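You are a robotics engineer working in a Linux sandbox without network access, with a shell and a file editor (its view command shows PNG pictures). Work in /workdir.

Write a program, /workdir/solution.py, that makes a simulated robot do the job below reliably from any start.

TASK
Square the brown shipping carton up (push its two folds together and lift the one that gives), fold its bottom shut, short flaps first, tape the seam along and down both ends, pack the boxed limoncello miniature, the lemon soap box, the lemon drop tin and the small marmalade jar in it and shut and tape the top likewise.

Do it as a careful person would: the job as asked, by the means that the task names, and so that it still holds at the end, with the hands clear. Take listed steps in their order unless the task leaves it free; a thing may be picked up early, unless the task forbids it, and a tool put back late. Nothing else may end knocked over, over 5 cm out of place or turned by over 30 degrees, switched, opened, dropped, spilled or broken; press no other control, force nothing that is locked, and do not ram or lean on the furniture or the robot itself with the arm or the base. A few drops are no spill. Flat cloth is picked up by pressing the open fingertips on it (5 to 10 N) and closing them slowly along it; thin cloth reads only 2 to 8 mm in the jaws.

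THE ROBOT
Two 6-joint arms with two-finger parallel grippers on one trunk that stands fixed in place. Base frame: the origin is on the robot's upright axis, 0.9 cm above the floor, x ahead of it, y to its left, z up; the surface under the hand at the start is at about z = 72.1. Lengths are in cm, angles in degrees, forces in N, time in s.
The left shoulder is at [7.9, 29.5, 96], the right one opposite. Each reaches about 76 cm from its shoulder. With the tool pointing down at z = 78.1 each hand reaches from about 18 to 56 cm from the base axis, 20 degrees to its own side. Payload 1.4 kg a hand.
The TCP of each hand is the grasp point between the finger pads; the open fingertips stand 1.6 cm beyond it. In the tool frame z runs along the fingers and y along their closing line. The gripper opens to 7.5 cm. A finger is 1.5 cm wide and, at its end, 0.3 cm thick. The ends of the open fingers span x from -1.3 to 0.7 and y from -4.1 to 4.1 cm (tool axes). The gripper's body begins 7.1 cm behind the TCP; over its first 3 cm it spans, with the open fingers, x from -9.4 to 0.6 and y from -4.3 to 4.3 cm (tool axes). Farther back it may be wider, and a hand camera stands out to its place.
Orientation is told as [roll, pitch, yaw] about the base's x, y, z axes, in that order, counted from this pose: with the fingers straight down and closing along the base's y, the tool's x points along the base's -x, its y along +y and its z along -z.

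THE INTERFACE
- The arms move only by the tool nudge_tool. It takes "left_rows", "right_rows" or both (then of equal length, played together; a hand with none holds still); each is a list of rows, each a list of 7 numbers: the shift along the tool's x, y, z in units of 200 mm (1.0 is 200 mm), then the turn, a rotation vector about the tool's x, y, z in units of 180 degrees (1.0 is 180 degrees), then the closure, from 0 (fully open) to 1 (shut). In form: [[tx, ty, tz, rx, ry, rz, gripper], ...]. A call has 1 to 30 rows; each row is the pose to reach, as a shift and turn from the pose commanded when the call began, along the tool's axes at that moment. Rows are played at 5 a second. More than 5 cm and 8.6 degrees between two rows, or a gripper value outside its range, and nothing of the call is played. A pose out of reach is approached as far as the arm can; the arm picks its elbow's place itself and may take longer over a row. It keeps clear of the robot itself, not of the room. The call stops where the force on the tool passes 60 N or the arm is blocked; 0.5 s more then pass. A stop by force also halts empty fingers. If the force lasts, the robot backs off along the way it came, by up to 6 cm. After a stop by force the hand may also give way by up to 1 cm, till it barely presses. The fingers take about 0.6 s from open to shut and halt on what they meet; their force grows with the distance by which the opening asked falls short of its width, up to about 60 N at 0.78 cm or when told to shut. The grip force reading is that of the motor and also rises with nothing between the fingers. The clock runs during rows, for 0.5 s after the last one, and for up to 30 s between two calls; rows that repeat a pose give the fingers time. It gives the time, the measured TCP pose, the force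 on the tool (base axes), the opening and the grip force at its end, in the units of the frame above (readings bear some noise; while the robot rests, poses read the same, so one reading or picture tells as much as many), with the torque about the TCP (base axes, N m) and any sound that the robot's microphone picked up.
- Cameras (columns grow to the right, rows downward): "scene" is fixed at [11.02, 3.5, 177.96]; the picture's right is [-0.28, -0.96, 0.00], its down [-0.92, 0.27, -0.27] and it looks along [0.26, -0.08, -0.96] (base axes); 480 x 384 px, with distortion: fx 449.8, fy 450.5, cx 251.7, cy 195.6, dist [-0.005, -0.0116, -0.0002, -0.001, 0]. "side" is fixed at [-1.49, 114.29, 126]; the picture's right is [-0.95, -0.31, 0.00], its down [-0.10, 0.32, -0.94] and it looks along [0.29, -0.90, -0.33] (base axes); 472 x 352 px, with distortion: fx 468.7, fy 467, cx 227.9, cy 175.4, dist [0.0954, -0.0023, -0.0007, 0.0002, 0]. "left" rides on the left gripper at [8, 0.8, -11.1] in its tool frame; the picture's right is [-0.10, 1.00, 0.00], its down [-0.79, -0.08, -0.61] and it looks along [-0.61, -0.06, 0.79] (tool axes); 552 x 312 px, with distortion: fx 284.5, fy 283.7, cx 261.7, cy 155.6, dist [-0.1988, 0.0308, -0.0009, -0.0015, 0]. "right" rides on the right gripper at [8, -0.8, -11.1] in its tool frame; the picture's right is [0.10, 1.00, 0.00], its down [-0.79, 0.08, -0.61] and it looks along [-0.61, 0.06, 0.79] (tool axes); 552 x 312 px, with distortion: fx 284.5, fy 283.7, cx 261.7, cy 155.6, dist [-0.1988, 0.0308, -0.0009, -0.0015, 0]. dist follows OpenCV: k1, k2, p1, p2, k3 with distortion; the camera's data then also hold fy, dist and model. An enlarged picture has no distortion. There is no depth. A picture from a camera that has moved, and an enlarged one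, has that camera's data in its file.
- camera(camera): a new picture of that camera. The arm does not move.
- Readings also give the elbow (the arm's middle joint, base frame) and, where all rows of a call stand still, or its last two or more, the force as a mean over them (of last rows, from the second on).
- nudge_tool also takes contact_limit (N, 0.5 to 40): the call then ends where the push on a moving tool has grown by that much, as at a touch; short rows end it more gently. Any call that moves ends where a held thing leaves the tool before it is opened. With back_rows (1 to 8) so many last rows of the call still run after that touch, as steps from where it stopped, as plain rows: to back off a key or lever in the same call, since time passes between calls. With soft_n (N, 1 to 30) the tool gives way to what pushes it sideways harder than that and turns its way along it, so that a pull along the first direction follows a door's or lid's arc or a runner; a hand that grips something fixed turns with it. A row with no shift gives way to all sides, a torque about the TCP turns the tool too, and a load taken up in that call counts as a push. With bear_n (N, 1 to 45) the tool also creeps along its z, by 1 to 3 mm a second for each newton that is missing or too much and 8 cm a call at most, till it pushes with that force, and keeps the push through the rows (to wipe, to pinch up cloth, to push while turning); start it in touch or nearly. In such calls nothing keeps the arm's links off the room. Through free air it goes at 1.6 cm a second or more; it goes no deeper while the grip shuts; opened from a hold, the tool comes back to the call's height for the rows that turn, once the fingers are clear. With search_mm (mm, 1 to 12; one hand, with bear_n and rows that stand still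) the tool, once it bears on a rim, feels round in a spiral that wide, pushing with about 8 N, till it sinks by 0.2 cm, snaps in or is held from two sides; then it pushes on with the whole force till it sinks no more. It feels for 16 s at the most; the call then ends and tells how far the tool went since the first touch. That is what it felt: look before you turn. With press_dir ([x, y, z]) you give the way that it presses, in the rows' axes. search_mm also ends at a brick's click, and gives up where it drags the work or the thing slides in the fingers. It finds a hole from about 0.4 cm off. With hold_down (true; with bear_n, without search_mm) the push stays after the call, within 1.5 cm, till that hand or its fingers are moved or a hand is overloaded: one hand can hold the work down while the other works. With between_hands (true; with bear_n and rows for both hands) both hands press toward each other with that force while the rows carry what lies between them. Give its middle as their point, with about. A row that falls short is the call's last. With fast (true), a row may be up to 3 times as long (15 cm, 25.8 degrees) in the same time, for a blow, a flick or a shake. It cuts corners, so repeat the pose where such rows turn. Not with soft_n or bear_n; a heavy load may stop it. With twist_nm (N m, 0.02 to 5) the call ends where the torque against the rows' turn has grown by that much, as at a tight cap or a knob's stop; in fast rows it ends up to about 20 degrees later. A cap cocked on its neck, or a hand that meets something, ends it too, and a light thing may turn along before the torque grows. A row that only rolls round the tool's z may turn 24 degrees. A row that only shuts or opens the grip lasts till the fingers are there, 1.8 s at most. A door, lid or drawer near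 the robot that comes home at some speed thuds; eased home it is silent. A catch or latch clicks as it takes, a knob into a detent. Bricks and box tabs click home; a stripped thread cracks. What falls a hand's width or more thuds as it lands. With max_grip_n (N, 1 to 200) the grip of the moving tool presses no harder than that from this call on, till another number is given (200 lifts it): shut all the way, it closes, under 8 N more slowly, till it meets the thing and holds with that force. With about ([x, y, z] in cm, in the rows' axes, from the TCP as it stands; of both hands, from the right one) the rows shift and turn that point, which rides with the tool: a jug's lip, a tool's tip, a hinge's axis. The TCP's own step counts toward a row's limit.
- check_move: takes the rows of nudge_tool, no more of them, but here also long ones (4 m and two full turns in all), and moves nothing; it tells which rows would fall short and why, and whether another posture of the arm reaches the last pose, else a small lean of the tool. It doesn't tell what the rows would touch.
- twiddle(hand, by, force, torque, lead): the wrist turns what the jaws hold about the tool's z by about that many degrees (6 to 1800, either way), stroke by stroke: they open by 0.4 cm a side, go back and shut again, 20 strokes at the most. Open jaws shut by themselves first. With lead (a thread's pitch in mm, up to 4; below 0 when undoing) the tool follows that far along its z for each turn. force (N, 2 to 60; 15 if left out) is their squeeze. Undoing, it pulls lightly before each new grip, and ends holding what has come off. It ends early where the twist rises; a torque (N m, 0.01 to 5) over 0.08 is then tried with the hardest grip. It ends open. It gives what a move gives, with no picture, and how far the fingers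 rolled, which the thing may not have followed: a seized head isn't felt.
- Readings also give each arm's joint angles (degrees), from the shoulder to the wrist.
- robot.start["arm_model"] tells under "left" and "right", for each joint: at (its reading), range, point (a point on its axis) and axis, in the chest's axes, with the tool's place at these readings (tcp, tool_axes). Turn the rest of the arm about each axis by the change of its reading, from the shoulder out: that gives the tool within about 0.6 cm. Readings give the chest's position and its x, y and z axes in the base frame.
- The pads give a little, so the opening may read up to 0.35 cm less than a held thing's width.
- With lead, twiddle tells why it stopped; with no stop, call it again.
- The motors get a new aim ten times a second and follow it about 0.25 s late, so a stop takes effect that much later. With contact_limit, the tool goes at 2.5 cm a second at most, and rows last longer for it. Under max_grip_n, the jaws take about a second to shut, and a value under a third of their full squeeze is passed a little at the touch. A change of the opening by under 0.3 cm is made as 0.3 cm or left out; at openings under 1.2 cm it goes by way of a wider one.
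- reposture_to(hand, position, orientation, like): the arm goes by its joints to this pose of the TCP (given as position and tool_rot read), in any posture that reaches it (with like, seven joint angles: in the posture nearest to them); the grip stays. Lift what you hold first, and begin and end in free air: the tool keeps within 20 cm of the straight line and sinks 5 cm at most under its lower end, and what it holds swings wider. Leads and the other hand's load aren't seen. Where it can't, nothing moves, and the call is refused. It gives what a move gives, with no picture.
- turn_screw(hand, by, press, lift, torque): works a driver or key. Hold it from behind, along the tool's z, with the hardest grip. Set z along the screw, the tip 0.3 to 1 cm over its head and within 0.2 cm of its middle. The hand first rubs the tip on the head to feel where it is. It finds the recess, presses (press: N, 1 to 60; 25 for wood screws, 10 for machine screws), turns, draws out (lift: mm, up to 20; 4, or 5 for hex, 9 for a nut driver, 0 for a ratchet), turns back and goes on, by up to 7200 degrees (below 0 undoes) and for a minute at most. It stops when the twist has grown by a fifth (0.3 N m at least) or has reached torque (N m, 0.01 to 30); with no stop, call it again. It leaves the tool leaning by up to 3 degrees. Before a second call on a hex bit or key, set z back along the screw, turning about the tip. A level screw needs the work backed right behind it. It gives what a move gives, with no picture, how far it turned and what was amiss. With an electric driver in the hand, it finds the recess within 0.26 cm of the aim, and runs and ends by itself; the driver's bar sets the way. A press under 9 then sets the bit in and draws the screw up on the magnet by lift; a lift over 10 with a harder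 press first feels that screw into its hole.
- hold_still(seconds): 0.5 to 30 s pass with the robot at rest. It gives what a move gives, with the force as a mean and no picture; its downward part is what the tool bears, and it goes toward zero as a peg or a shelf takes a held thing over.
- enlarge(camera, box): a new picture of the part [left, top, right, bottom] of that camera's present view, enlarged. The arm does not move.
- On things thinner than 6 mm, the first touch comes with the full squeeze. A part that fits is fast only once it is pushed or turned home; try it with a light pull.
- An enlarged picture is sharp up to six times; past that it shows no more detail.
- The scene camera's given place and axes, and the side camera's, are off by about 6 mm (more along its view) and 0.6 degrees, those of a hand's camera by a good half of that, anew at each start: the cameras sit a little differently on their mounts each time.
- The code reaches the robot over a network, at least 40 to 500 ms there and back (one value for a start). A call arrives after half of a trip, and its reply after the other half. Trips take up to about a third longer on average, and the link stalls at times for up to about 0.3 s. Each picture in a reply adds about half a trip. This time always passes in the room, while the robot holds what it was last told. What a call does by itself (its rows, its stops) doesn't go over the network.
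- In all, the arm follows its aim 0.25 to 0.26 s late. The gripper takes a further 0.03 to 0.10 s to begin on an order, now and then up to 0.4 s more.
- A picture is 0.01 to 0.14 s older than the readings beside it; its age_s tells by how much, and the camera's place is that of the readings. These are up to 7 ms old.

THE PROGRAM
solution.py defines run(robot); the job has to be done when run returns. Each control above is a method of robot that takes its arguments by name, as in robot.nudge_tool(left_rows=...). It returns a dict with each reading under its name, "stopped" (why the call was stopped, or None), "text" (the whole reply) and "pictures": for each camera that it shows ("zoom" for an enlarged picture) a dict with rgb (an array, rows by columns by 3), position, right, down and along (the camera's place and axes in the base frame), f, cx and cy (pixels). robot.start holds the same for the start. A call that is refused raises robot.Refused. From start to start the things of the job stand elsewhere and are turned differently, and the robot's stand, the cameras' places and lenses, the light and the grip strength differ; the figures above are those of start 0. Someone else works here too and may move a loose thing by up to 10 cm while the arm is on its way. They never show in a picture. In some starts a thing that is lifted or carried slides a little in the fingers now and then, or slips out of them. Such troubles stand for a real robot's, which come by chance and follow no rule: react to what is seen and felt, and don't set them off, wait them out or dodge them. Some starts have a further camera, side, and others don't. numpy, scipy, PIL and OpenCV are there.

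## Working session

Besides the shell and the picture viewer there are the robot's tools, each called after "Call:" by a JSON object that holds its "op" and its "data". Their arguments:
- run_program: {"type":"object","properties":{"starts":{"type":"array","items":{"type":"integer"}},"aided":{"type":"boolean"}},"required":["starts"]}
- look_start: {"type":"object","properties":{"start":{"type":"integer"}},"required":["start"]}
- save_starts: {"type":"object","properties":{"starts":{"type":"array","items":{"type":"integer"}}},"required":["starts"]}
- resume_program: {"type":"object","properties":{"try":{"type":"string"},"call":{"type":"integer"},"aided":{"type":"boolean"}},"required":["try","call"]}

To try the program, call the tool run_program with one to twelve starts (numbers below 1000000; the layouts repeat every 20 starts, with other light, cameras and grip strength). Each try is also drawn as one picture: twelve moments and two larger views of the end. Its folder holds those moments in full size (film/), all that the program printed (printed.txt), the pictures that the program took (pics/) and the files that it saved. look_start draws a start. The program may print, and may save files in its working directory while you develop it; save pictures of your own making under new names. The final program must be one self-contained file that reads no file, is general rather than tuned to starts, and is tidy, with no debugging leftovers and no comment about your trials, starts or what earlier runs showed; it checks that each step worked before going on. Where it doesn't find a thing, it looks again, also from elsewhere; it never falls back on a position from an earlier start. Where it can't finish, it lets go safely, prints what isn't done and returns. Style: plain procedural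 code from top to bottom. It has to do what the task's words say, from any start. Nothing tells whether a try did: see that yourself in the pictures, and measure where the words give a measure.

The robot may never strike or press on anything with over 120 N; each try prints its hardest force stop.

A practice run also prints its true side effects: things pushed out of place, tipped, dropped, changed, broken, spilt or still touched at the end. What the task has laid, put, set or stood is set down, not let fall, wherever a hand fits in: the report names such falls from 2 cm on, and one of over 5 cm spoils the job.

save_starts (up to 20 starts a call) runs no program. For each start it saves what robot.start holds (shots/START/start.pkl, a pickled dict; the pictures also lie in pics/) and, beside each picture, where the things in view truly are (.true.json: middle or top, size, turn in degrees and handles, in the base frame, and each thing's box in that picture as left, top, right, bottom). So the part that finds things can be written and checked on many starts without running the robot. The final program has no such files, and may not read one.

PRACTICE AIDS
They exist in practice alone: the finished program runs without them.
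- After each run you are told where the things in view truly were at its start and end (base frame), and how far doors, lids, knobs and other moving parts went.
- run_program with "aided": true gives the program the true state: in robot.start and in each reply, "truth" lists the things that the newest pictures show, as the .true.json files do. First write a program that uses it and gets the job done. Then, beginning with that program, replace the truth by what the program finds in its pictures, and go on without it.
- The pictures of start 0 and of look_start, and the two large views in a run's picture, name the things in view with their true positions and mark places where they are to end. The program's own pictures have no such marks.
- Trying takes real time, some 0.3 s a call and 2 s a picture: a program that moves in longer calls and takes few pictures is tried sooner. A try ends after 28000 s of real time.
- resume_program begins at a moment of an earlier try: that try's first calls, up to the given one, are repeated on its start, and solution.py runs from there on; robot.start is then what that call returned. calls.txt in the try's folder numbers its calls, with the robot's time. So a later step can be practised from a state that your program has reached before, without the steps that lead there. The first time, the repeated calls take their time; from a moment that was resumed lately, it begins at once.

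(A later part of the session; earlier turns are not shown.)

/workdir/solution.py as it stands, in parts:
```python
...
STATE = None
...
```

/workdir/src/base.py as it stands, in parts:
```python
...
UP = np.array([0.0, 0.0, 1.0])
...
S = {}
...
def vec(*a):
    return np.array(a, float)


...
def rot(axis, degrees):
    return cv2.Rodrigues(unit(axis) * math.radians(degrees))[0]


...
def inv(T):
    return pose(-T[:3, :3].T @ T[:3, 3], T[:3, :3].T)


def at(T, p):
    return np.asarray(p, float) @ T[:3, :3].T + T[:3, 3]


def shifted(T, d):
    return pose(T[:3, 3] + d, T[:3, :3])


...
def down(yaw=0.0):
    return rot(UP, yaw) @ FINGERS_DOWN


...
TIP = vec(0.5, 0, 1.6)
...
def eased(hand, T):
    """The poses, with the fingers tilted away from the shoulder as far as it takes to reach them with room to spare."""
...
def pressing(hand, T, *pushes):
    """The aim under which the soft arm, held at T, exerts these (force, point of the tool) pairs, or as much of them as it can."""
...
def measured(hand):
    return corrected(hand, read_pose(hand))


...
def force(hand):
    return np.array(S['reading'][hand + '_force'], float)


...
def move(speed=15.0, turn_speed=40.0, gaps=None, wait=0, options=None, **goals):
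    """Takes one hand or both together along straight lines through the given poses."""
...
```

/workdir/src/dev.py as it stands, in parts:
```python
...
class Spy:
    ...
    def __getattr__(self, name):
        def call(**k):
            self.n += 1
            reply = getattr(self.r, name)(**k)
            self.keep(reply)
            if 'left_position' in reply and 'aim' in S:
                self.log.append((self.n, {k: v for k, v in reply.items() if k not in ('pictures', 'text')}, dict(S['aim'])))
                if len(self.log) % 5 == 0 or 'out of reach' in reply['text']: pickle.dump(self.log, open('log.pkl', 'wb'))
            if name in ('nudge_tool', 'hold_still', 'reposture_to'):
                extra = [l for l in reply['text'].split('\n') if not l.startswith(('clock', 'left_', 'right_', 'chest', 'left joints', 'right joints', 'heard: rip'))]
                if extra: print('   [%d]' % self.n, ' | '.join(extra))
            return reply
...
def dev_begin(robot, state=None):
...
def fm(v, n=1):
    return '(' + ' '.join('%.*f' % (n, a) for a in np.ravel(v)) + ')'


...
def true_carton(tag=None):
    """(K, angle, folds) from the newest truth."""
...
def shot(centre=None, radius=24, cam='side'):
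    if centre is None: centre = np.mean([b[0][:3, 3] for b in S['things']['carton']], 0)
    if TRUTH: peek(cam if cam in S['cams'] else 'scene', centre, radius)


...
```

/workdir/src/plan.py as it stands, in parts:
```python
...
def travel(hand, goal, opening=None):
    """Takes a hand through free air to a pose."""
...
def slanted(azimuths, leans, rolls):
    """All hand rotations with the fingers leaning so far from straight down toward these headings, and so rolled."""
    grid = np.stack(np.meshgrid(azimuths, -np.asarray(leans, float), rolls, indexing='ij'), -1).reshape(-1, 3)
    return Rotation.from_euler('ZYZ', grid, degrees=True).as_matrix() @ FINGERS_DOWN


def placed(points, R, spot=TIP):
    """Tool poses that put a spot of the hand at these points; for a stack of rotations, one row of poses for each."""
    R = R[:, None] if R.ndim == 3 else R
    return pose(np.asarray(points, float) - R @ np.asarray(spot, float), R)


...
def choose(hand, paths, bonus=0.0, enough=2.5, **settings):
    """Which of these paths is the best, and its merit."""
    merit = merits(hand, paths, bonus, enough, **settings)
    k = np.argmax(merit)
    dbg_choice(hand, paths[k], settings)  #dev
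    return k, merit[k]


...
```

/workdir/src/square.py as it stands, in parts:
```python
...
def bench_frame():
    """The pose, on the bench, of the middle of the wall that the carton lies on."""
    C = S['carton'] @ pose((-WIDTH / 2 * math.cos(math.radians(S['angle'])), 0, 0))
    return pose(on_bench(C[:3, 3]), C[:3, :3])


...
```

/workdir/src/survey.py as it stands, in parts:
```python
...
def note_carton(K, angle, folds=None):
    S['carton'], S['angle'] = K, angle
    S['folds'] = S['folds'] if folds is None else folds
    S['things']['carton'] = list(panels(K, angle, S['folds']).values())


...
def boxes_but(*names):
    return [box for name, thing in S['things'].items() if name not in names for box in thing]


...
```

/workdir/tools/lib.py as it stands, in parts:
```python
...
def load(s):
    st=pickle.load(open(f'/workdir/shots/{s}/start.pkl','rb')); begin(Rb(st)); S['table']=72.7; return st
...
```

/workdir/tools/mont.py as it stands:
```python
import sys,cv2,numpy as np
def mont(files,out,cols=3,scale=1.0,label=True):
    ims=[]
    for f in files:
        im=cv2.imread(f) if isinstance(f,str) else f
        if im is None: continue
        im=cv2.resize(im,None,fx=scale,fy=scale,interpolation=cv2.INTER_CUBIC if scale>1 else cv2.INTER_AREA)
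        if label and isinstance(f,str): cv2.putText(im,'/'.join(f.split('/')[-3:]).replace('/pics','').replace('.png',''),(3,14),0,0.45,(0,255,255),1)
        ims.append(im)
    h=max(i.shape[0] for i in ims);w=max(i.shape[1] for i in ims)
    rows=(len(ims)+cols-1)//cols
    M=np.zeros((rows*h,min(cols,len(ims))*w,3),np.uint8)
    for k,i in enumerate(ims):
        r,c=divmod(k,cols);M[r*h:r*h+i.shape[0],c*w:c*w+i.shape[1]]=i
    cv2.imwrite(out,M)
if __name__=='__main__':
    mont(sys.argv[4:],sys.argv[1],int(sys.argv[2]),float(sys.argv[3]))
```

```bash
cd /workdir; cat tools/build.py tools/lib.py tools/sim.py; cat src/survey.py src/find.py
```

```text
"""build.py exp/x.py [checkpoint.pkl]: solution.py = library + experiment"""
import sys,base64,zlib,re
exp=open(sys.argv[1]).read()
m=re.match(r'#use (.*)',exp)
parts=m.group(1).split() if m else ['base','dev']
out=''.join(open(f'/workdir/src/{p}.py').read()+'\n' for p in parts)
state=repr(base64.b64encode(zlib.compress(open(sys.argv[2],'rb').read())).decode()) if len(sys.argv)>2 else 'None'
out+=f'STATE = {state}\n'+exp
compile(out,'solution.py','exec')
open('/workdir/solution.py','w').write(out)
import sys,os
sys.path.insert(0,'/workdir/tools')
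from mont import mont
for _p in os.environ.get('PARTS','base plan see spot find survey square handle tape close pack dev').split(): exec(compile(open(f'/workdir/src/{_p}.py').read(),_p,'exec'))
def draw(view,boxes,camera=None,im=None,col=None):
    im=view['rgb'][:,:,::-1].astype(np.uint8).copy() if im is None else im
    camera=view['pose'] if camera is None else camera
    w,l,n,c=edge_marks(view,camera,boxes)
    if len(w):
        for p,k in zip(project(view,mark_places(boxes,w,l),camera)[0],np.abs(c).argmax(1)): cv2.circle(im,tuple((p*8).round().astype(int)),6,col or [(0,0,255),(0,255,0),(255,0,0)][k],-1,cv2.LINE_AA,3)
    cv2.drawContours(im,cv2.findContours(view['hidden'],cv2.RETR_LIST,cv2.CHAIN_APPROX_NONE)[0],-1,(255,255,0),1)
    return im
class Rb:
    def __init__(s,st): s.start=st
def load(s):
    st=pickle.load(open(f'/workdir/shots/{s}/start.pkl','rb')); begin(Rb(st)); S['table']=72.7; return st
def ck(f,s=15):
    load(s); S.update(pickle.load(open('/workdir/runs/'+f,'rb'))[0])
def refresh(v):
    v['rgb']=v['rgb'].astype(np.float32); soft=np.log(cv2.GaussianBlur(v['rgb'],(0,0),0.6)+8)
    v['warmth'],v['light']=soft[...,0]-soft[...,2],soft[...,:2].mean(-1)
    if v['owner']=='scene': paint(v['hidden'], v, at(PLATE[0], CUBE * (PLATE[1] + 0.5)))
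    return v
def survey_of(s):
    load(s); V,T,K,z=pickle.load(open(f'/workdir/runs/0{68 if s<12 else 69}_start{s}/survey.pkl','rb'))
    for v in V.values(): refresh(v)
    L=pickle.load(open('/workdir/tools/lay.pkl','rb'))[s]
    return V,{**L['T'],**T},L
def mapim(a):
    a=np.asarray(a)
    if a.dtype==bool: a=a*255
    a=np.clip(a,0,255).astype(np.uint8)
    a=np.dstack([a]*3) if a.ndim==2 else a[:,:,::-1]
    return a[::-1,::-1].copy()
def mp(p): return (int(MAP.shape[1]-1-(p[1]-MAP[0,0,1])/MAP_CELL),int(MAP.shape[0]-1-(p[0]-MAP[0,0,0])/MAP_CELL))
"""stand-in world for planning tests: exec after lib.py"""
import inspect as _i
LOG=[]
def _who():
    f=sys._getframe(2)
    while f.f_code.co_name in('choose','choose_pair','best_hand','<dictcomp>','<listcomp>'): f=f.f_back
    return f.f_code.co_name
def dbg_choice(hand,path,settings):
    room,free=clearance(hand,path,**settings); LOG.append((_who(),hand,free.min(),room.min()))
class Ideal:
    def __init__(s,st): s.start=st; s.n=0
    def __getattr__(s,n):
        def c(**k):
            s.n+=1; r=dict(s.start); r['text']='clock'; r['heard']='rip snap'
            for h in HANDS:
                T=S['sent'][h]; r[h+'_position']=list(T[:3,3]); r[h+'_tool_rot']=list(Rotation.from_matrix(T[:3,:3]@FINGERS_DOWN).as_euler('xyz',degrees=True)); r[h+'_finger_gap']=S['gap'][h]
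            return r
        return c
def nothing(*a,**k): return ''
shot=true_carton=checkpoint=fl=dbg=look=nothing
def see_carton(*a,**k): return S['carton']
def see_flat_carton(*a,**k): park(*HANDS)
def seek(name,*a,**k): return S['poses'][name]
def world(s,things=True):
    V,T,L=survey_of(s); S['robot']=Ideal(S['robot'].start); TRUTH.clear(); TRUTH.update(T); z=S['table']=L['ctr'][2]; LOG.clear()
    F,(yaw,d)=pickle.load(open(f'/workdir/tools/sv{s}.pkl','rb')); S['edge']=toward(yaw),d
    if things:
        for n in GOODS: note_thing(n,true_good(n))
        for n in ('gun','leaflet','board'): note_thing(n,F[n])
    note_carton(*opened(pose(L['ctr'],rot(UP,L['yaw'])),2)); park(*HANDS)
def top_view(extra=()):
    im=np.full(MAP.shape[:2]+(3,),255,np.uint8); n,d=S['edge']; t=np.cross(UP,n); cv2.line(im,mp(d*n+100*t),mp(d*n-100*t),(255,0,255),1)
    for y in (30,-30): cv2.circle(im,mp((6,y)),105,(0,200,0),1)
    for b in boxes_but('carton')+[PLATE]: cv2.polylines(im,[cv2.convexHull(np.array([mp(p) for p in at(b[0],CUBE*b[1])]))],True,(0,0,0),1)
    for pts,c in extra: cv2.polylines(im,[cv2.convexHull(np.array([mp(p) for p in pts]))],True,c,1)
    return im
# ---------------------------------------------------------------- what is where

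BULK = {'gun': [((0, 0, 2.9), (5, 5, 2.9)), ((8, -4.5, 2.9), (3.8, 2.8, 2.9)), ((-12.3, -2.75, 2.9), (6.5, 1.4, 1.8))],
        'board': [((0, 0, 0), (9.5, 14, 0.85))], 'leaflet': [((0, 10, 3), (21, 10, 3)), ((0, 12, 10), (21, 8, 4)), ((0, 13, 20), (21, 5, 7))],
        **{name: [(size * UP / 2, size / 2)] for name, size in GOODS.items()}}
ALIKE = {'flat carton': 0.45, 'gun': 0.55, **dict.fromkeys(GOODS, 0.58)}


def note_carton(K, angle, folds=None):
    S['carton'], S['angle'] = K, angle
    S['folds'] = S['folds'] if folds is None else folds
    S['things']['carton'] = list(panels(K, angle, S['folds']).values())


def note_thing(name, G):
    """G is the thing's pose on what it lies on."""
    S['poses'][name] = G
    S['things'][name] = [(G @ pose(middle), vec(*half)) for middle, half in BULK[name]]


def boxes_but(*names):
    return [box for name, thing in S['things'].items() if name not in names for box in thing]


def on_bench(p):
    return vec(*p[:2], S['table'])


def underlay(p):
    """The point of the board or else of the bench that lies under a point."""
    p = on_bench(p)
    return p + sum(box[1] * UP for box in S['things'].get('board', ()) if box_distance(p, box) < 0)


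def views_on(middle, radius):
    """Views of a place, one after the other: the scene camera's, then those of the hands from several sides."""
    park(*HANDS)
    yield look('scene', middle, radius)
    for hand in sorted(HANDS, key=lambda h: -SIDE[h] * middle[1]):
        for T in viewpoints(hand, middle, 3):
            yield look_from(hand, T)
        park(hand)


def seek(name, middle, reach, views=()):
    """The pose of a thing that is within reach of a point; where these views don't show enough of it, new ones are taken."""
    middle = np.array(middle)
    for view in itertools.chain(views, views_on(middle, reach + 8)):
        score, G = spot(view, name, [middle], reach)
        hidden = sample(view['hidden'], project(view, at(G, [points.mean(0) for _, points in LOOKS[name][2]]))[0], 1)
        if S.get('verbose', 0) > (score > ALIKE[name]): print('   seek', name, view['owner'], '%.2f' % score, fm(G[:3, 3]), '%.0f' % heading(G[:3, 0]), hidden.sum())  #dev
        if score > ALIKE[name]:
            if not (hidden[0] and hidden[-1]):
                return G
            middle[:] = G[:3, 3]
    raise Failed('the %s is not to be seen' % name)


def see_flat_carton(middle, reach, height_spread=0.01):
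    """Finds the flat carton; its size in the picture tells the bench's height."""
    G = seek('flat carton', middle, reach)
    park(*HANDS)
    view = look('scene', G[:3, 3])
    found = fit_edges(lambda v: (list(panels(lying(*v[:3], FLAT_ANGLE, v[3]), FLAT_ANGLE).values()), [view['pose']]),
                      (*G[:2, 3], heading(G[:3, 0]), S['table']), (1, 1, 3, height_spread), [view], (20, 8, 3, 2))[0]
    S['table'] = found[3]
    note_carton(lying(*found[:3], FLAT_ANGLE, found[3]), FLAT_ANGLE)


def see_bench_edge(view):
    """The line that best parts the grey bench top from what is in front of it: its normal and distance."""
    seen = from_above(view, view['hidden'], S['table'], 1) == 0
    tint = from_above(view, tints(view['rgb']), S['table'])
    tint -= np.median(tint[seen & (np.abs(MAP[..., :2] - (52, -30)) < (18, 35)).all(-1)], 0)
    grey = (np.abs(tint[..., 1:].sum(-1)) < 0.15) & (np.abs(tint[..., 1]) < 0.08) & (tint[..., 0] > -0.25)
    near = (np.abs(MAP[..., :2] - (25, -22)) < (25, 42)).all(-1)
    votes, lines = np.where(seen, 2.0 * grey - 1, -0.02)[near], []
    for yaw in range(-40, 41):
        counts, steps = np.histogram(MAP[near] @ -toward(yaw), 160, (-80, 0), weights=votes)
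        lines.append((counts.cumsum().max(), yaw, -steps[1 + counts.cumsum().argmax()]))
    return toward(max(lines)[1]), max(lines)[2]


def survey():
    """Finds all that lies round the flat carton."""
    park(*HANDS)
    view, middle = look(), on_bench(S['carton'][:3, 3])
    for box in S['things']['carton']:
        paint(view['hidden'], view, at(box[0], CUBE * box[1]))
    score, G = spot(view, 'leaflet', [on_bench((x, y)) for x in (58, 74, 90) for y in range(-52, 30, 16)], 12, range(-140, -39, 8))
    if S.get('verbose'): print('   leaflet %.2f' % score, fm(G[:3, 3]), '%.0f' % heading(G[:3, 0]))  #dev
    if score > 0.3:
        note_thing('leaflet', G)
    note_thing('gun', seek('gun', middle - (0, 35, 0), 42, [view]))
    beside = seek('soap box', middle + (0, 35, 0.85), 38, [view])[:3, 3]
    views = [look('scene', beside, 30)]
    for name in GOODS:
        note_thing(name, seek(name, beside, 27, views))
        paint(view['hidden'], view, at(S['poses'][name], 1.2 * LOOKS[name][2][0][1]))
    note_thing('board', spot(view, 'board', [on_bench(np.mean([S['poses'][name][:3, 3] for name in GOODS], 0))], 9)[1])
    paint(view['hidden'], view, at(S['poses']['board'], LOOKS['board'][2][0][1]))
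    S['edge'] = see_bench_edge(view)


def outline(low, high, z=0.5):
    """Points along the sides of a rectangle."""
    return np.array([(x, y, z) for i, x in enumerate(np.linspace(low[0], high[0], 11)) for k, y in enumerate(np.linspace(low[1], high[1], 9))
                     if i in (0, 10) or k in (0, 8)])


def room_for(places, points, overhang, *ignored):
    """How far these points of a thing keep from the other things, and from hanging so far over the bench's edge, at each place."""
    points = places[..., None, :3, 3] + points @ np.swapaxes(places[..., :3, :3], -1, -2)
    free = points @ S['edge'][0] - S['edge'][1] + overhang
    for box in boxes_but(*ignored) + [PLATE]:
        free = np.minimum(free, box_distance(points, box))
    return free.min(-1)


def grid_of(*values):
    return np.stack(np.meshgrid(*values, indexing='ij'), -1).reshape(-1, len(values)).astype(float)


def bench_pose(place):
    """The pose for a place (x, y, yaw) on the bench, or a stack of them."""
    place = np.asarray(place, float)
    R = Rotation.from_euler('z', place[..., 2:].reshape(-1, 1), degrees=True).as_matrix().reshape(place.shape + (3,))
    return pose(place * (1, 1, 0) + S['table'] * UP, R)
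# ---------------------------------------------------------------- calibration on the flat carton

FLAT_ANGLE = 2.0


def lying(x, y, yaw, angle, table):
    """The pose of the carton as it lies on its front wall."""
    return pose((x, y, table + BOARD + WIDTH / 2 * math.sin(math.radians(angle))), rot(UP, yaw))


def fingertip_pixels(views):
    """Where the tips of the open fingers show in the views of one hand: (point of the tool, pixel) pairs."""
    light, pairs = np.median([v['light'] for v in views], 0), []
    for side in (1, -1):
        tip = vec(0.7, 3.87 * side, 1.6)
        corner = project(views[0], tip, views[0]['given'])[0].astype(int) - 32
        patch = light[corner[1]:corner[1] + 75, corner[0]:corner[0] + 64]
        dark, bright = np.percentile(patch[50:], 10), np.median(patch[:25])
        labels, count = ndimage.label(patch < (dark + bright) / 2)
        rows, columns = np.nonzero(labels == 1 + np.argmax(np.bincount(labels[-1], minlength=2)[1:]))
        if bright - dark > 0.3 and len(rows) and rows.min() > 1:
            pairs.append((tip, corner + vec(columns[rows <= rows.min() + 1].mean(), rows.min() - 0.5)))
    return pairs


def viewpoints(hand, target, count):
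    """Clear hand poses, as unlike each other as may be, from which the hand's camera sees a point."""
    q = np.random.default_rng(0).uniform((-40, -30, 35, -75, 30, -105), (85, 80, 150, 78, 150, 105), (250000, 6))
    T = tool_pose(hand, q)
    sight = target - T[:, :3, 3] - T[:, :3, :3] @ vec(8, 0, -11.1)
    far = np.linalg.norm(sight, axis=1)
    good = ((T[:, :3, :3] @ unit((-0.5, 0, 0.87)) * sight).sum(1) > 0.99 * far) & (far > 25) & (far < 36) & (-sight[:, 2] > 0.6 * far)
    q, T = q[good], T[good]
    q = q[(clearance(hand, T, FULL_GAP)[1] > 5) & (np.abs(solve_arm(hand, T)[0] - q).max(1) < 1)]
    if len(q) < count:
        return tool_pose(hand, q)
    picks = [np.argmin(q[:, 5])]
    while len(picks) < count:
        picks.append(np.argmax(np.linalg.norm((q[:, None] - q[picks]) / q.std(0), axis=2).min(1)))
    return tool_pose(hand, q[sorted(picks, key=lambda i: q[i, 5])])


def look_from(hand, T):
    travel(hand, T, FULL_GAP)
    note(S['robot'].hold_still(seconds=0.5))
    return look(hand)


def small_move(v):
    return pose(v[:3], from_rotvec(v[3:6]))


def adjust(K, views, reaches):
    """Finds joint offsets, camera mounts and bench height from views of the flat carton; gives the carton's pose."""
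    boxes, fixes = list(panels(K, FLAT_ANGLE).values()), []
    for view in views:
        view['pose'] = camera_pose(view)
        x, share, information = fit_edges(lambda v: (boxes, [view['pose'] @ small_move(v)]), np.zeros(6), (1.5, 1.5, 1.5, 4, 4, 4),
                                          [view], reaches)
        if share > 0.5:
            fixes.append((view, inv(view['pose'] @ small_move(x)) @ K, np.linalg.cholesky(information).T))
    if any(sum(view['owner'] == hand for view, _, _ in fixes) < 3 for hand in HANDS):
        raise Failed('the hand cameras do not show the carton well')
    own = {hand: [view for view in views if view['owner'] == hand] for hand in HANDS}
    tips = [(own[hand][0], *pair) for hand in HANDS for pair in fingertip_pixels(own[hand])]
    guess = np.r_[K[:2, 3], heading(K[:3, 0]), S['table'], np.zeros(30)]
    spread = np.r_[2, 2, 3, 2, np.tile((0.7, 0.8, 0.9, 2.5, 2.5, 2.5), 2), np.tile((0.3, 0.3, 0.45, 0.35, 0.35, 0.35), 3) * np.repeat((1, 1, 1.6), 6)]

    def take(x):
        S['offsets'] = {'left': x[4:10], 'right': x[10:16]}
        S['mounts'] = {'left': small_move(x[16:]), 'right': small_move(x[22:]), 'scene': small_move(x[28:])}
        S['table'] = x[3]
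        return lying(*x[:3], FLAT_ANGLE, x[3])

    def misfit(x):
        back, parts = inv(take(x)), [(x - guess) / spread]
        for view, carton_seen, weight in fixes:
            miss = carton_seen @ back @ camera_pose(view)
            parts.append(weight @ np.r_[miss[:3, 3], rotvec(miss[:3, :3])])
        for view, tip, pixel in tips:
            parts.append(project(view, tip, view['given'] @ S['mounts'][view['owner']])[0] - pixel)
        return np.concatenate(parts)

    found = optimize.least_squares(misfit, guess, loss='soft_l1', f_scale=2, x_scale=spread, max_nfev=15)
    if S.get('verbose'):
        print('   calibrated on', len(fixes), 'of', len(views), 'tips', len(tips), 'cost %.0f' % found.cost, 'table %.2f' % found.x[3], np.round(found.x[4:16], 1))
    return take(found.x)


def park(*hands):
    for hand in hands:
        T = tool_pose(hand, vec(-25, -25, 85, 70, 90, 0))
        if apart(T, S['aim'][hand])[0] > 3:
            travel(hand, T)


def calibrate():
    """Looks at the flat carton from many postures, to learn where the hands and cameras truly are."""
    K, views = S['carton'], []
    for hand in HANDS:
        for T in viewpoints(hand, K[:3, 3], 9):
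            views.append(look_from(hand, T))
        park(hand)
    views.append(look('scene', K[:3, 3]))
    for reaches in ((45, 20, 8, 3, 2), (6, 3, 2, 2)):
        K = adjust(K, views, reaches)
    S['aim'] = {hand: corrected(hand, S['sent'][hand]) for hand in HANDS}
    note_carton(K, FLAT_ANGLE)
```

```bash
cd /workdir; cat > exp/q1.py <<'EOF'
#use base plan see spot find survey square handle tape close pack dev
def faces(way, kind, over):
    R = slanted(range(0, 360, 10), range(0, 70, 4), range(0, 360, 10))
    padded, smooth = [np.degrees(np.arctan2(way * R[:, 0] @ edge, R[:, 2] @ edge)) for edge in (vec(-0.74, 0, -0.67), -UP)]
    if kind=='p': return R[(np.abs(padded - over) < 2) & (smooth < padded - 25)]
    if kind=='s': return R[(np.abs(smooth - over) < 2) & (padded < smooth - 25)]
def trial(C, lk, lo, rk, ro, lz=0, rz=0):
    along=C[:3,0]; Rs={}
    for hand,R,p in (('left',faces(1,lk,lo),(-11.8,-1,0)),('right',faces(-1,rk,ro),(27,-1,0.3))):
        k,m=choose(hand, C @ placed([p], R), 2*np.abs(R[:, 1, 1]), 1.5, opening=0.1, boxes=boxes_but('carton'), touching=True, partner=False)
        Rs[hand]=R[k]
        if m<0.5: print('no pose',hand,lk,lo,rk,ro); return
    print('TRIAL',lk,lo,rk,ro,lz,rz,'yy %.2f %.2f'%(Rs['left'][1,1],Rs['right'][1,1]),end=': ')
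    stop = C @ placed((-12.1, -1, lz), Rs['left']); push=Rs['right']
    travel('left', eased('left', shifted(stop, 4 * UP - along)), 0.1)
    move(speed=5, left=[shifted(stop, UP - along), stop, pressing('left', stop, (-5 * UP, TIP))])
    travel('right', eased('right',C @ placed((28, -1, 4), push)), 0.1)
    move(speed=3, right=list(C @ placed([(28, -1, rz), (24.5, -1, rz)], push)))
    for F in (14,19,24,29,35,42):
        move(speed=4, wait=2, left=pressing('left', stop, (0.9 * F * along - 6 * UP, TIP)),
             right=pressing('right', C @ placed((25,-1,rz+0.8*(F>14)), push), (-F * along, TIP)))
        a=true_carton()[1]
        print('%.0f/%.0f z%.1f %.1f:%.1f'%(force('left')@-along,force('right')@along,at(inv(C)@measured('left'),TIP)[2],at(inv(C)@measured('right'),TIP)[2],a),end=' | ')
        if a>4: break
    print(); shot(at(C,(26,-1,1)),5); shot(at(C,(-11,-1,1)),5)
    move(speed=6, right=list(C @ placed([(27,-1,0.5),(28,-1,2)], push)),left=[stop,shifted(stop,UP-along)])
    move(speed=8, left=eased('left', shifted(stop, 7 * UP - 2 * along)))
def run(robot):
    robot=dev_begin(robot,STATE); S['verbose']=1
    for v in (('p',12,'p',12),('p',0,'p',0),('p',-8,'p',12),('p',-8,'p',0),('p',0,'s',0),('s',0,'s',0),('p',-8,'s',5)):
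        K,a,_=true_carton(); note_carton(K,a)
        try: trial(bench_frame(),*v)
        except Failed as e: print('failed',e)
EOF
python tools/build.py exp/q1.py runs/070_start9/ck_placed.pkl
```

```text
(no output)
```

Call:
{"op": "resume_program", "data": {"try": "070_start9", "call": 95, "aided": true}}

```text
start 9: the program ran to its end; ended at 332 s after 36 calls; force stops 0; side effects: order board was pushed out of place; picture: runs/071_start9/film.png
truly, at the start (base frame, cm): boxed limoncello miniature middle [40.3, 16.9, 74.7], turned -107.0 degrees; brown shipping carton inside top [27.4, -15.9, 79.9], turned -11.0 degrees; lemon soap box middle [31.9, 20.0, 74.3], turned -107.0 degrees; lemon drop tin middle [52.3, 17.7, 74.4], turned -110.0 degrees; small marmalade jar middle [48.9, 8.5, 75.0], turned -110.0 degrees; terracotta tile middle [38.5, 60.7, 72.5], turned -95.0 degrees; brown shipping carton left wall middle [24.9, -10.9, 72.9], turned to 2.0 degrees (shut 90.0, open 0.0); brown shipping carton left top flap middle [26.5, -2.6, 72.9], turned to 0.0 degrees (shut 90.0, open 0.0); brown shipping carton left bottom flap middle [23.2, -19.2, 72.9], turned to 0.0 degrees (shut 90.0, open 0.0); brown shipping carton front top flap middle [30.0, -2.9, 72.2], turned to 0.0 degrees (shut 90.0, open 0.0); brown shipping carton front bottom flap middle [26.6, -20.3, 72.2], turned to 0.0 degrees (shut 90.0, open 0.0); brown shipping carton back wall middle [43.0, -14.5, 73.1], turned to 178.0 degrees (shut 90.0, open 0.0); brown shipping carton back top flap middle [44.7, -5.8, 73.1], turned to 0.0 degrees (shut 90.0, open 0.0); folded blue t-shirt middle [57.8, 58.2, 77.2], turned -95.0 degrees; brown shipping carton back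 bottom flap middle [41.3, -23.2, 73.1], turned to 0.0 degrees (shut 90.0, open 0.0); folded blue t-shirt middle [57.9, 57.7, 75.1], turned -93.0 degrees
truly, at the end (base frame, cm): boxed limoncello miniature middle [42.5, 28.1, 74.7], turned -106.0 degrees; brown shipping carton inside top [45.7, 6.0, 79.9], turned -110.0 degrees; lemon soap box middle [34.2, 31.7, 74.3], turned -105.0 degrees; lemon drop tin middle [54.3, 28.4, 74.4], turned -110.0 degrees; small marmalade jar middle [50.9, 19.3, 75.0], turned -110.0 degrees; brown shipping carton left wall middle [51.1, 7.8, 72.9], turned to 2.0 degrees (shut 90.0, open 0.0); brown shipping carton left top flap middle [59.1, 4.9, 72.9], turned to -1.2 degrees (shut 90.0, open 0.0); brown shipping carton front top flap middle [58.3, 1.5, 72.3], turned to 1.0 degrees (shut 90.0, open 0.0); brown shipping carton left bottom flap middle [43.1, 10.7, 72.9], turned to -1.2 degrees (shut 90.0, open 0.0); brown shipping carton front bottom flap middle [41.6, 7.6, 72.3], turned to 1.2 degrees (shut 90.0, open 0.0); blue tape gun middle [34.3, -49.9, 74.9], turned 20.0 degrees; brown shipping carton back wall middle [44.8, -9.6, 73.1], turned to 178.0 degrees (shut 90.0, open 0.0); brown shipping carton back top flap middle [53.1, -12.6, 73.1], turned to 0.4 degrees (shut 90.0, open 0.0); brown shipping carton back bottom flap middle [36.4, -6.5, 73.1], turned to 0.5 degrees (shut 90.0, open 0.0); brown shipping carton right top flap middle [51.5, -15.8, 72.5], turned to 0.0 degrees (shut 90.0, open 0.0); order board middle [44.7, 28.6, 72.4], turned -108.0 degrees
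truly, parts that move: brown shipping carton left wall turns from 90 (shut) to 0 (open) degrees: 2 at the start, 2 to 2.1 on the way, 2 at the end; brown shipping carton left top flap turns from 90 (shut) to 0 (open) degrees: 0 at the start, -1.2 to 0.4 on the way, -1.2 at the end; brown shipping carton left bottom flap turns from 90 (shut) to 0 (open) degrees: 0 at the start, -1.2 to 0.8 on the way, -1.2 at the end; brown shipping carton front top flap turns from 90 (shut) to 0 (open) degrees: 0 at the start, -0.1 to 1 on the way, 1 at the end; brown shipping carton front bottom flap turns from 90 (shut) to 0 (open) degrees: 0 at the start, -0.4 to 1.2 on the way, 1.2 at the end; brown shipping carton back wall turns from 90 (shut) to 0 (open) degrees: 178 at the start, 177.9 to 178 on the way, 178 at the end; brown shipping carton back top flap turns from 90 (shut) to 0 (open) degrees: 0 at the start, -0.5 to 0.5 on the way, 0.4 at the end; brown shipping carton back bottom flap turns from 90 (shut) to 0 (open) degrees: 0 at the start, 0 to 0.5 on the way, 0.5 at the end
TRIAL p 12 p 12 0 0 yy 0.94 -0.84: 9/18 z0.1 0.3:2.0 | 16/20 z0.2 0.8:2.1 | 21/23 z0.3 1.1:2.1 |    [103] stops so far: 1 | stopped in row 6 (right hand): the arm was blocked; the commanded pose is now the measured one
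failed a hand met something
TRIAL p 0 p 0 0 0 yy 0.88 -0.50:    [104] stops so far: 1
   [105] stops so far: 1
   [106] stops so far: 1
   [107] stops so far: 1
   [108] stops so far: 1
1/-0 z1.3 1.7:2.0 |    [109] stops so far: 1
-0/1 z1.7 2.8:2.0 |    [110] stops so far: 1
-0/1 z3.1 3.8:2.0 |    [111] stops so far: 1
1/1 z5.1 4.8:2.0 |    [112] stops so far: 1
1/-1 z7.1 6.3:2.0 |    [113] stops so far: 1
0/-0 z9.4 8.2:2.0 | 
   [116] stops so far: 1
   [117] stops so far: 1
no pose left p -8 p 12
no pose left p -8 p 0
no pose left p 0 s 0
TRIAL s 0 s 0 0 0 yy -0.64 0.98:    [118] stops so far: 1
   [119] stops so far: 1
   [120] stops so far: 1
   [121] stops so far: 1
   [122] stops so far: 1
6/11 z1.0 1.3:2.0 |    [123] stops so far: 1
7/10 z1.7 2.5:2.0 |    [124] stops so far: 1
6/9 z2.9 3.8:2.0 |    [125] stops so far: 1
7/9 z4.0 4.9:2.0 |    [126] stops so far: 1
7/10 z5.7 6.2:2.0 |    [127] stops so far: 1
9/12 z7.8 7.7:2.0 | 
   [130] stops so far: 1
   [131] stops so far: 1
no pose left p -8 s 5
```

View /workdir/runs/071_start9/film.png

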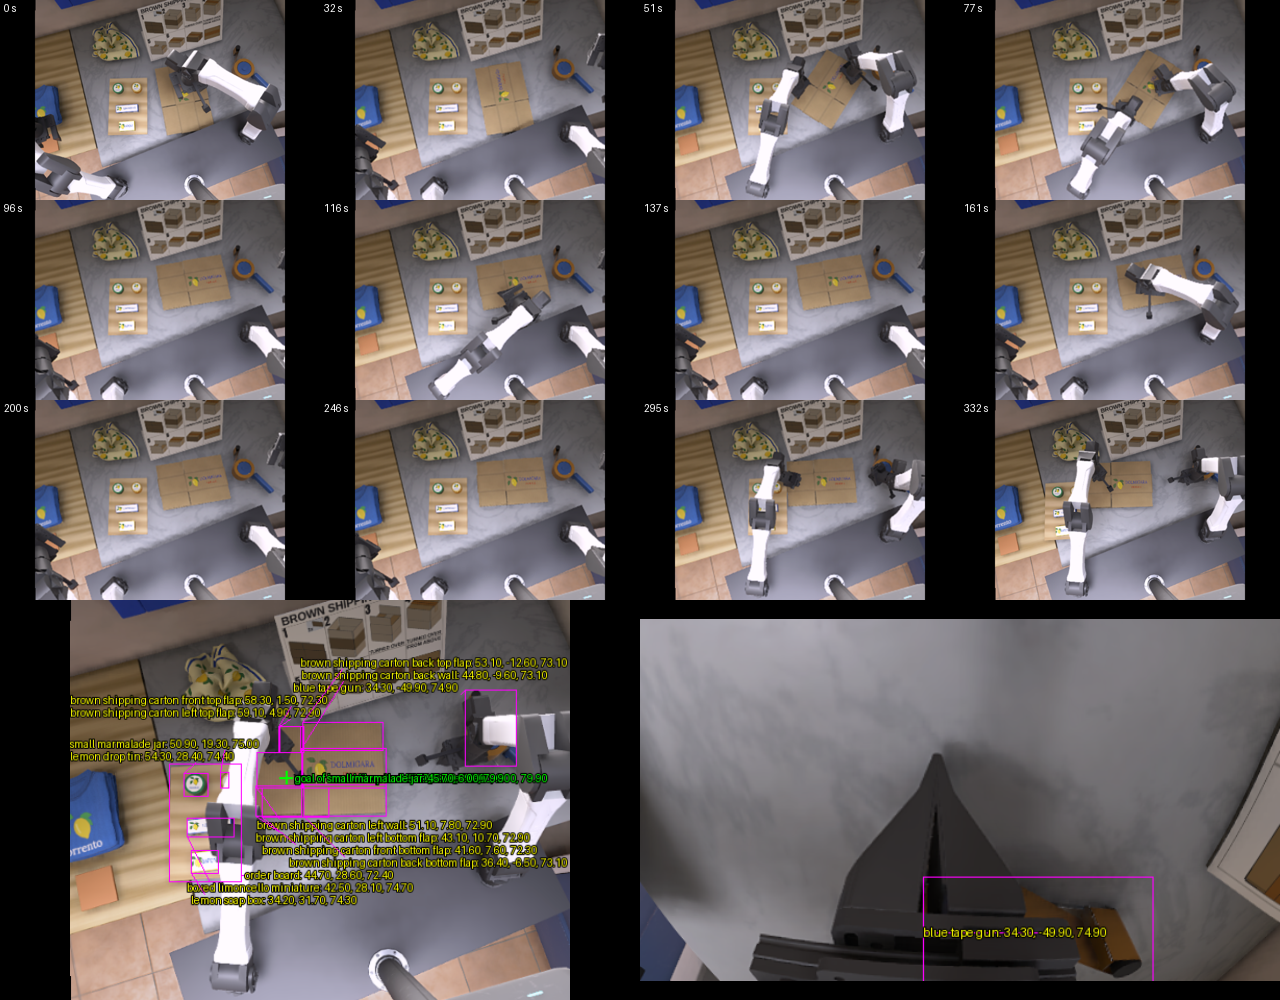

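```bash
cd /workdir; cat tools/lg.py tools/film.py tools/last.py; ls runs/071_start9 runs/071_start9/pics
```

```text
"""lg.py RUN CK FROM TO: tips (measured, aim, force) in the carton frame of a checkpoint"""
exec(open('/workdir/tools/lib.py').read())
import glob
d=glob.glob('/workdir/runs/%s_*'%sys.argv[1])[0]
ck(sys.argv[2] if '/' in sys.argv[2] else d.split('/')[-1]+'/ck_%s.pkl'%sys.argv[2]); K=S['carton']
for n,r,a in pickle.load(open(d+'/log.pkl','rb')):
  if int(sys.argv[3])<=n<=int(sys.argv[4]):
    note(r); print(n,' | '.join(fm(at(inv(K)@measured(h),TIP))+fm(at(inv(K)@a[h],TIP))+fm(force(h)@K[:3,:3],0) for h in HANDS))
import sys,glob
sys.path.insert(0,'/workdir/tools');from mont import mont
d=sorted(glob.glob('/workdir/runs/*'),key=lambda s:int(s.split('/')[-1].split('_')[0]))[-1] if len(sys.argv)<5 else glob.glob('/workdir/runs/%s*'%sys.argv[4])[0]
fs=eval('sorted(glob.glob(d+"/film/*"))['+sys.argv[3]+']')
mont(fs,'/workdir/view/a.png',int(sys.argv[1]),float(sys.argv[2]))
import sys,glob
sys.path.insert(0,'/workdir/tools');from mont import mont
d=sorted(glob.glob('/workdir/runs/*'),key=lambda s:int(s.split('/')[-1].split('_')[0]))[-1]
cols=int(sys.argv[1]) if len(sys.argv)>1 else 4
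sc=float(sys.argv[2]) if len(sys.argv)>2 else 1
fs=[f for f in sorted(glob.glob(d+'/pics/*.png')) if '/000_' not in f]
if len(sys.argv)>3: fs=eval('fs['+sys.argv[3]+']')
if fs: mont(fs,'/workdir/view/a.png',cols,sc)
print(d,len(fs))
runs/071_start9:
calls.txt
film
film.png
log.pkl
pics
printed.txt
solution.py

runs/071_start9/pics:
144_zoom.json
144_zoom.png
145_zoom.json
145_zoom.png
160_zoom.json
160_zoom.png
161_zoom.json
161_zoom.png
```

```bash
cd /workdir; python tools/lg.py 071 070_start9/ck_placed.pkl 99 105; grep -l "pinned" runs/*/printed.txt | head; ls runs | head -40 | tr '\n' ' '
```

```text
99 (-19.2 -0.6 -0.6)(-19.8 -1.9 -2.6)(-0 2 6) | (20.9 -0.7 -0.3)(17.6 -0.9 -0.6)(11 -8 18)
100 (-17.0 -1.1 -0.5)(-12.0 -2.4 -0.7)(-9 1 5) | (20.6 -0.7 -0.3)(12.0 -2.8 0.7)(18 -5 9)
101 (-17.6 -1.0 -0.4)(-9.2 -2.7 0.4)(-16 1 5) | (19.5 -0.1 0.2)(10.0 -3.6 2.3)(20 -0 -1)
102 (-17.4 -1.0 -0.3)(-6.5 -3.3 1.6)(-21 1 8) | (19.2 0.5 0.5)(8.2 -4.6 3.2)(23 -0 0)
103 (-18.5 -1.2 -0.4)(-4.0 -3.9 3.0)(-4 -4 2) | (20.3 1.4 0.8)(6.5 -5.6 4.2)(-1 -1 2)
104 (-18.5 -1.2 2.9)(-19.4 -1.0 3.4)(0 -0 -1) | (19.3 1.3 0.9)(20.3 1.4 0.8)(-0 0 0)
105 (-17.5 -0.8 -0.0)(-19.4 -2.1 -2.8)(-0 -4 6) | (19.3 1.3 0.9)(20.3 1.4 0.8)(-0 -0 0)
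runs/023_start15/printed.txt
runs/024_start15/printed.txt
runs/025_start15/printed.txt
002_start5 003_start1 004_start2 005_start3 006_start19 007_start5 008_start2 009_start3 010_start3 011_start4 012_start15 013_start15 014_start15 015_start15 016_start15 017_start15 018_start15 019_start11 019_start15 019_start5 020_start15 021_start15 022_start15 023_start15 024_start15 025_start15 026_start15 027_start15 028_start15 029_start15 030_start15 031_start15 032_start15 033_start15 034_start15 035_start15 036_start15 037_start15 038_start15 039_start15 
```

```bash
cd /workdir; for r in 020 021 022; do echo == $r; grep -v "^   \[" runs/${r}_start15/printed.txt | cut -c1-170 | tail -22; done; for r in 012 013 014 015 016; do echo == $r; grep -c . runs/${r}_start15/printed.txt; done
```

```text
== 020
[0] start carton (48.8 -19.1 72.6) e az -96 z 0.00 fz -0.00 nz 1.00 ang 2.0  
true table 72.0
   calibrated on 19 of 19 tips 4 cost 60 table 71.58 [-2.1  0.1 -0.7  3.8 -0.6 -1.5  0.8 -1.4  1.1 -2.  -0.5  0.9]
   calibrated on 19 of 19 tips 4 cost 82 table 71.34 [-1.7  0.1 -0.1  2.8 -0.5 -1.7  0.2 -0.5  0.6 -1.8 -0.5  1. ]
carton error [-0.03  0.38 -0.7 ]
CHECKPOINT cal call 61 clock 123.4
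   choose left 15 free 4.2 room 41 z [ 0.   -0.34 -0.94] q [ 56.  59.  75.  29.  79. -32.]
left (33, -12) above 0.81 touch 0.41 (-2 4 4)
   choose left 17 free 4.2 room 45 z [ 0.   -0.34 -0.94] q [ 33.  56.  81.  32.  73. -55.]
left (45, 3) above 0.99 touch 0.19 (-3 2 4)
   choose right 18 free 3.9 room 34 z [ 0.29 -0.5  -0.82] q [ 24.  30. 140.   6. 125.  83.]
right (33, -25) above 0.76 touch 0.34 (-4 1 13)
   choose right 19 free 4.2 room 64 z [ 0.34  0.   -0.94] q [-15.  47. 101.  13.  85. -14.]
right (48, -41) above 0.90 touch -0.10 (-2 1 3)
   choose right 8 free 2.1 room 33 z [ 0.57  0.   -0.82] q [ 9. 65. 68. 12. 95.  7.]
right (64, -22) above 0.93 touch -0.23 (-0 -0 1)
== 021
in l (2.10 -10.24 1.02)(-0 1 1)
press l (2.31 -10.43 0.71)(-1 1 5)
   lying [ 51.1 -19.3  71.9] [-98.8   2. ] share 0.87
   choose right 60 free 3.7 room 42 z [ 0.35  0.63 -0.69] q [-21.  40.  98.  34.  45.  -3.]
under r (26.12 -2.67 0.14)(1 -6 2)
lifted r (25.36 -2.56 4.18)(1 -3 -2)
[79] lifted carton (50.4 -19.2 77.5) e az -97 z 0.00 fz 0.38 nz 0.93 ang 3.4  bb=1
   lying [ 51.4 -18.9  72.2] [-97.9   3.8] share 0.87
[82] cracked carton (51.3 -19.5 72.6) e az -98 z -0.00 fz 0.00 nz 1.00 ang 2.0  
CHECKPOINT crack call 83 clock 170.4
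   choose left 137 free 2.3 room 19 z [ 0.28 -0.31 -0.91] q [26. 69. 56. 31. 81. 25.]
   choose right 53 free 4.7 room 42 z [ 0.34  0.64 -0.69] q [-5. 36. 90. 32. 49. 16.]
 l (-12.4 -0.2 -0.1)(1 -2 5)  r (24.7 0.3 0.1)(-2 -6 1) [87]  carton (51.7 -18.5 72.6) e az -97 z 0.00 fz 0.00 nz 1.00 ang 2.0  
 l (-12.4 -0.2 -0.1)(0 -0 6)  r (24.5 1.2 0.2)(2 -9 -2) [88]  carton (52.2 -18.6 72.7) e az -96 z 0.00 fz -0.00 nz 1.00 ang 2.0  
 l (-12.4 -0.2 -0.1)(-0 1 6)  r (24.3 1.9 1.7)(-1 -11 0) [89]  carton (52.5 -18.6 73.5) e az -95 z 0.04 fz 0.00 nz 1.00 ang 2.0  
 l (-12.5 -0.2 -0.1)(-0 1 5)  r (23.9 2.6 5.0)(0 -12 0) [90]  carton (52.9 -18.4 75.1) e az -93 z 0.14 fz 0.00 nz 0.99 ang 2.0  
 l (-12.5 -0.3 -0.1)(-2 2 7)  r (22.3 2.8 8.3)(-3 -7 6) [91]  carton (53.1 -17.9 77.4) e az -93 z 0.26 fz -0.00 nz 0.97 ang 2.0  
 l (-12.5 -0.3 -0.1)(-0 0 4)  r (15.6 0.6 12.1)(-1 -6 1) [92]  carton (52.5 -16.4 81.1) e az -95 z 0.46 fz 0.00 nz 0.89 ang 2.0  
 l (-12.5 -0.2 -0.1)(0 -0 4)  r (14.8 2.5 13.9)(3 -13 6) [93]  carton (53.2 -15.9 82.0) e az -93 z 0.51 fz -0.01 nz 0.86 ang 2.0  
   lying [ 51.8 -19.2  75.5] [-97.3  30.2] share 0.22
[97] open carton (51.3 -24.8 76.6) e az -97 z 0.21 fz 0.00 nz 0.98 ang 2.0  
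CHECKPOINT open call 98 clock 203.8
== 022
   lying [ 51.4 -19.   71.9] [-97.7   2. ] share 0.85
   choose left 74 free -0.2 room 8 z [-0.09 -0.64 -0.77] q [ 24.  76.  42.  48.  52. -69.]
   choose right 63 free 4.5 room 12 z [ 0.08  0.57 -0.82] q [ -20.   58.   78.   52.   56. -105.]
 l (-12.4 0.0 0.2)(6 6 4)  r (25.6 0.2 0.2)(-2 -8 -0) [90] 8 carton (51.4 -18.4 72.7) e az -99 z 0.00 fz -0.00 nz 1.00 ang 2.0  
 l (-12.5 0.1 0.2)(5 6 5)  r (25.4 -0.0 1.8)(-1 -9 -1) [91] 8 carton (51.5 -18.4 73.5) e az -99 z 0.04 fz 0.00 nz 1.00 ang 2.0  
 l (-12.3 0.1 0.2)(4 11 7)  r (25.1 0.2 0.5)(-2 -14 0) [92] 14 carton (51.5 -18.3 72.8) e az -99 z 0.01 fz 0.00 nz 1.00 ang 2.0  
 l (-12.4 0.1 0.2)(6 11 7)  r (25.1 -0.3 2.0)(-1 -13 -1) [93] 14 carton (51.6 -18.2 73.5) e az -99 z 0.05 fz -0.00 nz 1.00 ang 2.1  
 l (-12.3 0.1 0.2)(1 18 9)  r (24.7 0.1 0.4)(-4 -19 1) [95] 20 carton (51.6 -18.1 72.7) e az -99 z -0.00 fz -0.00 nz 1.00 ang 2.6  
 l (-12.4 0.1 0.2)(0 18 10)  r (24.4 -0.2 2.4)(-3 -18 1) [96] 20 carton (51.6 -17.9 73.8) e az -99 z 0.00 fz 0.00 nz 1.00 ang 10.7  
== 012
23
== 013
9
== 014
13
== 015
9
== 016
15
```

```bash
cd /workdir; python - <<'EOF'
import pickle
s,t,n=pickle.load(open('runs/070_start9/ck_placed.pkl','rb'))
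for k,v in t.items():
    if k.startswith('carton') and 'flap' not in k or k=='carton left top flap' or k=='carton back top flap': print(k,{a:b for a,b in v.items() if a not in('name',)})
print(list(s['cams']))
EOF
python tools/last.py 4 0.6
```

```text
carton inside {'top': [40.1, -11.6, 79.9], 'size': [20.8, 13.8], 'yaw': -108.0, 'call': 95}
carton left wall {'centre': [45.4, -9.7, 72.9], 'moves': 'turns', 'axis': [-0.95, 0.3, 0.0], 'pivot': [43.2, -16.8, 73.0], 'now': 2.0, 'shut_open': [90.0, 0.0], 'call': 91}
carton left top flap {'centre': [53.5, -12.2, 72.8], 'handles': [[56.4, -13.1, 72.8]], 'moves': 'turns', 'axis': [0.3, 0.95, -0.03], 'pivot': [49.9, -11.1, 72.9], 'now': 0.3, 'shut_open': [90.0, 0.0], 'call': 91}
carton back wall {'centre': [39.8, -27.3, 73.1], 'moves': 'turns', 'axis': [-0.95, 0.3, 0.0], 'pivot': [36.5, -37.8, 72.9], 'now': 178.0, 'shut_open': [90.0, 0.0], 'call': 91}
carton back top flap {'centre': [48.3, -30.0, 73.1], 'handles': [[51.1, -30.9, 73.1]], 'moves': 'turns', 'axis': [0.3, 0.95, 0.0], 'pivot': [44.6, -28.8, 73.1], 'now': 0.5, 'shut_open': [90.0, 0.0], 'call': 91}
carton leaflet {'centre': [69.6, -25.6, 85.3], 'size': [42.0, 19.3, 26.5], 'yaw': -94.0, 'tilt': 0, 'foot_top_z': [72.0, 98.6], 'call': 91}
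carton {'centre': [44.4, -13.0, 72.2], 'size': [22.0, 10.1, 0.4], 'yaw': -108.0, 'tilt': 0, 'foot_top_z': [72.0, 72.4], 'call': 95}
['scene', 'right', 'left', 'side']
/workdir/runs/071_start9 4
```

View /workdir/view/a.png

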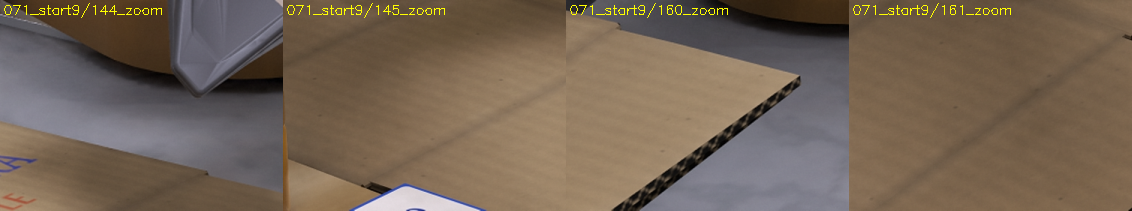

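```bash
cd /workdir; cat > exp/q1.py <<'EOF'
#use base plan see spot find survey square handle tape close pack dev
def faces(way, a):
    return np.array([rot((1,0,0),spin) @ rot((0,-way,0),a) @ down(yaw+d) for spin in range(-20,46,5) for yaw in (90,-90) for d in (-10,0,10)])
def trial(C, lo, ro, rz=0):
    along=C[:3,0]; Rs={}
    for hand,R,p in (('left',faces(1,lo),(-11.8,-1,0)),('right',faces(-1,ro),(27,-1,0.3))):
        k,m=choose(hand, C @ placed([p], R), -2*np.abs(R[:,2,0]-0.35), 2, opening=0.1, boxes=boxes_but('carton'), touching=True, partner=False)
        Rs[hand]=R[k]
        if m<0.5: print('no pose',hand,lo,ro); return
    print('TRIAL',lo,ro,rz,'up',fm(Rs['left'][2],2),fm(Rs['right'][2],2),end=': ')
    stop = C @ placed((-11.7, -1, 0), Rs['left']); push=Rs['right']
    travel('left', eased('left', shifted(stop, 4 * UP - 1.5*along)), 0.1)
    move(speed=5, left=[shifted(stop, UP - 1.5*along), shifted(stop,-1.5*along), pressing('left', stop, (-3 * UP, TIP))])
    travel('right', eased('right',C @ placed((28, -1, 4), push)), 0.1)
    move(speed=3, right=list(C @ placed([(28, -1, rz), (24, -1, rz)], push)))
    for F in (9,12,15,18,21,24):
        move(speed=4, wait=2, left=pressing('left', stop, (F * along - 6 * UP, TIP)),
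             right=pressing('right', C @ placed((25.7,-1,rz+0.8*(F>9)), push), (-F * along, TIP)))
        a=true_carton()[1]
        print('%.0f/%.0f z%.1f %.1f:%.1f'%(force('left')@-along,force('right')@along,at(inv(C)@measured('left'),TIP)[2],at(inv(C)@measured('right'),TIP)[2],a),end=' | ')
        if a>4: break
    print()
    move(speed=6, right=list(C @ placed([(27,-1,0.5),(28,-1,2)], push)),left=[stop,shifted(stop,UP-along)])
    move(speed=8, left=eased('left', shifted(stop, 7 * UP - 2 * along)))
def run(robot):
    robot=dev_begin(robot,STATE); S['verbose']=1
    for v in ((5,5),(15,5),(15,15),(25,5),(25,15),(25,25,0.6)):
        K,a,_=true_carton(); note_carton(K,a)
        try: trial(bench_frame(),*v)
        except Failed as e: print('failed',e); break
EOF
sed -i "s/not l.startswith(('clock',/not l.startswith(('stops so far', 'clock',/" src/dev.py
python tools/build.py exp/q1.py runs/070_start9/ck_placed.pkl
```

```text
(no output)
```

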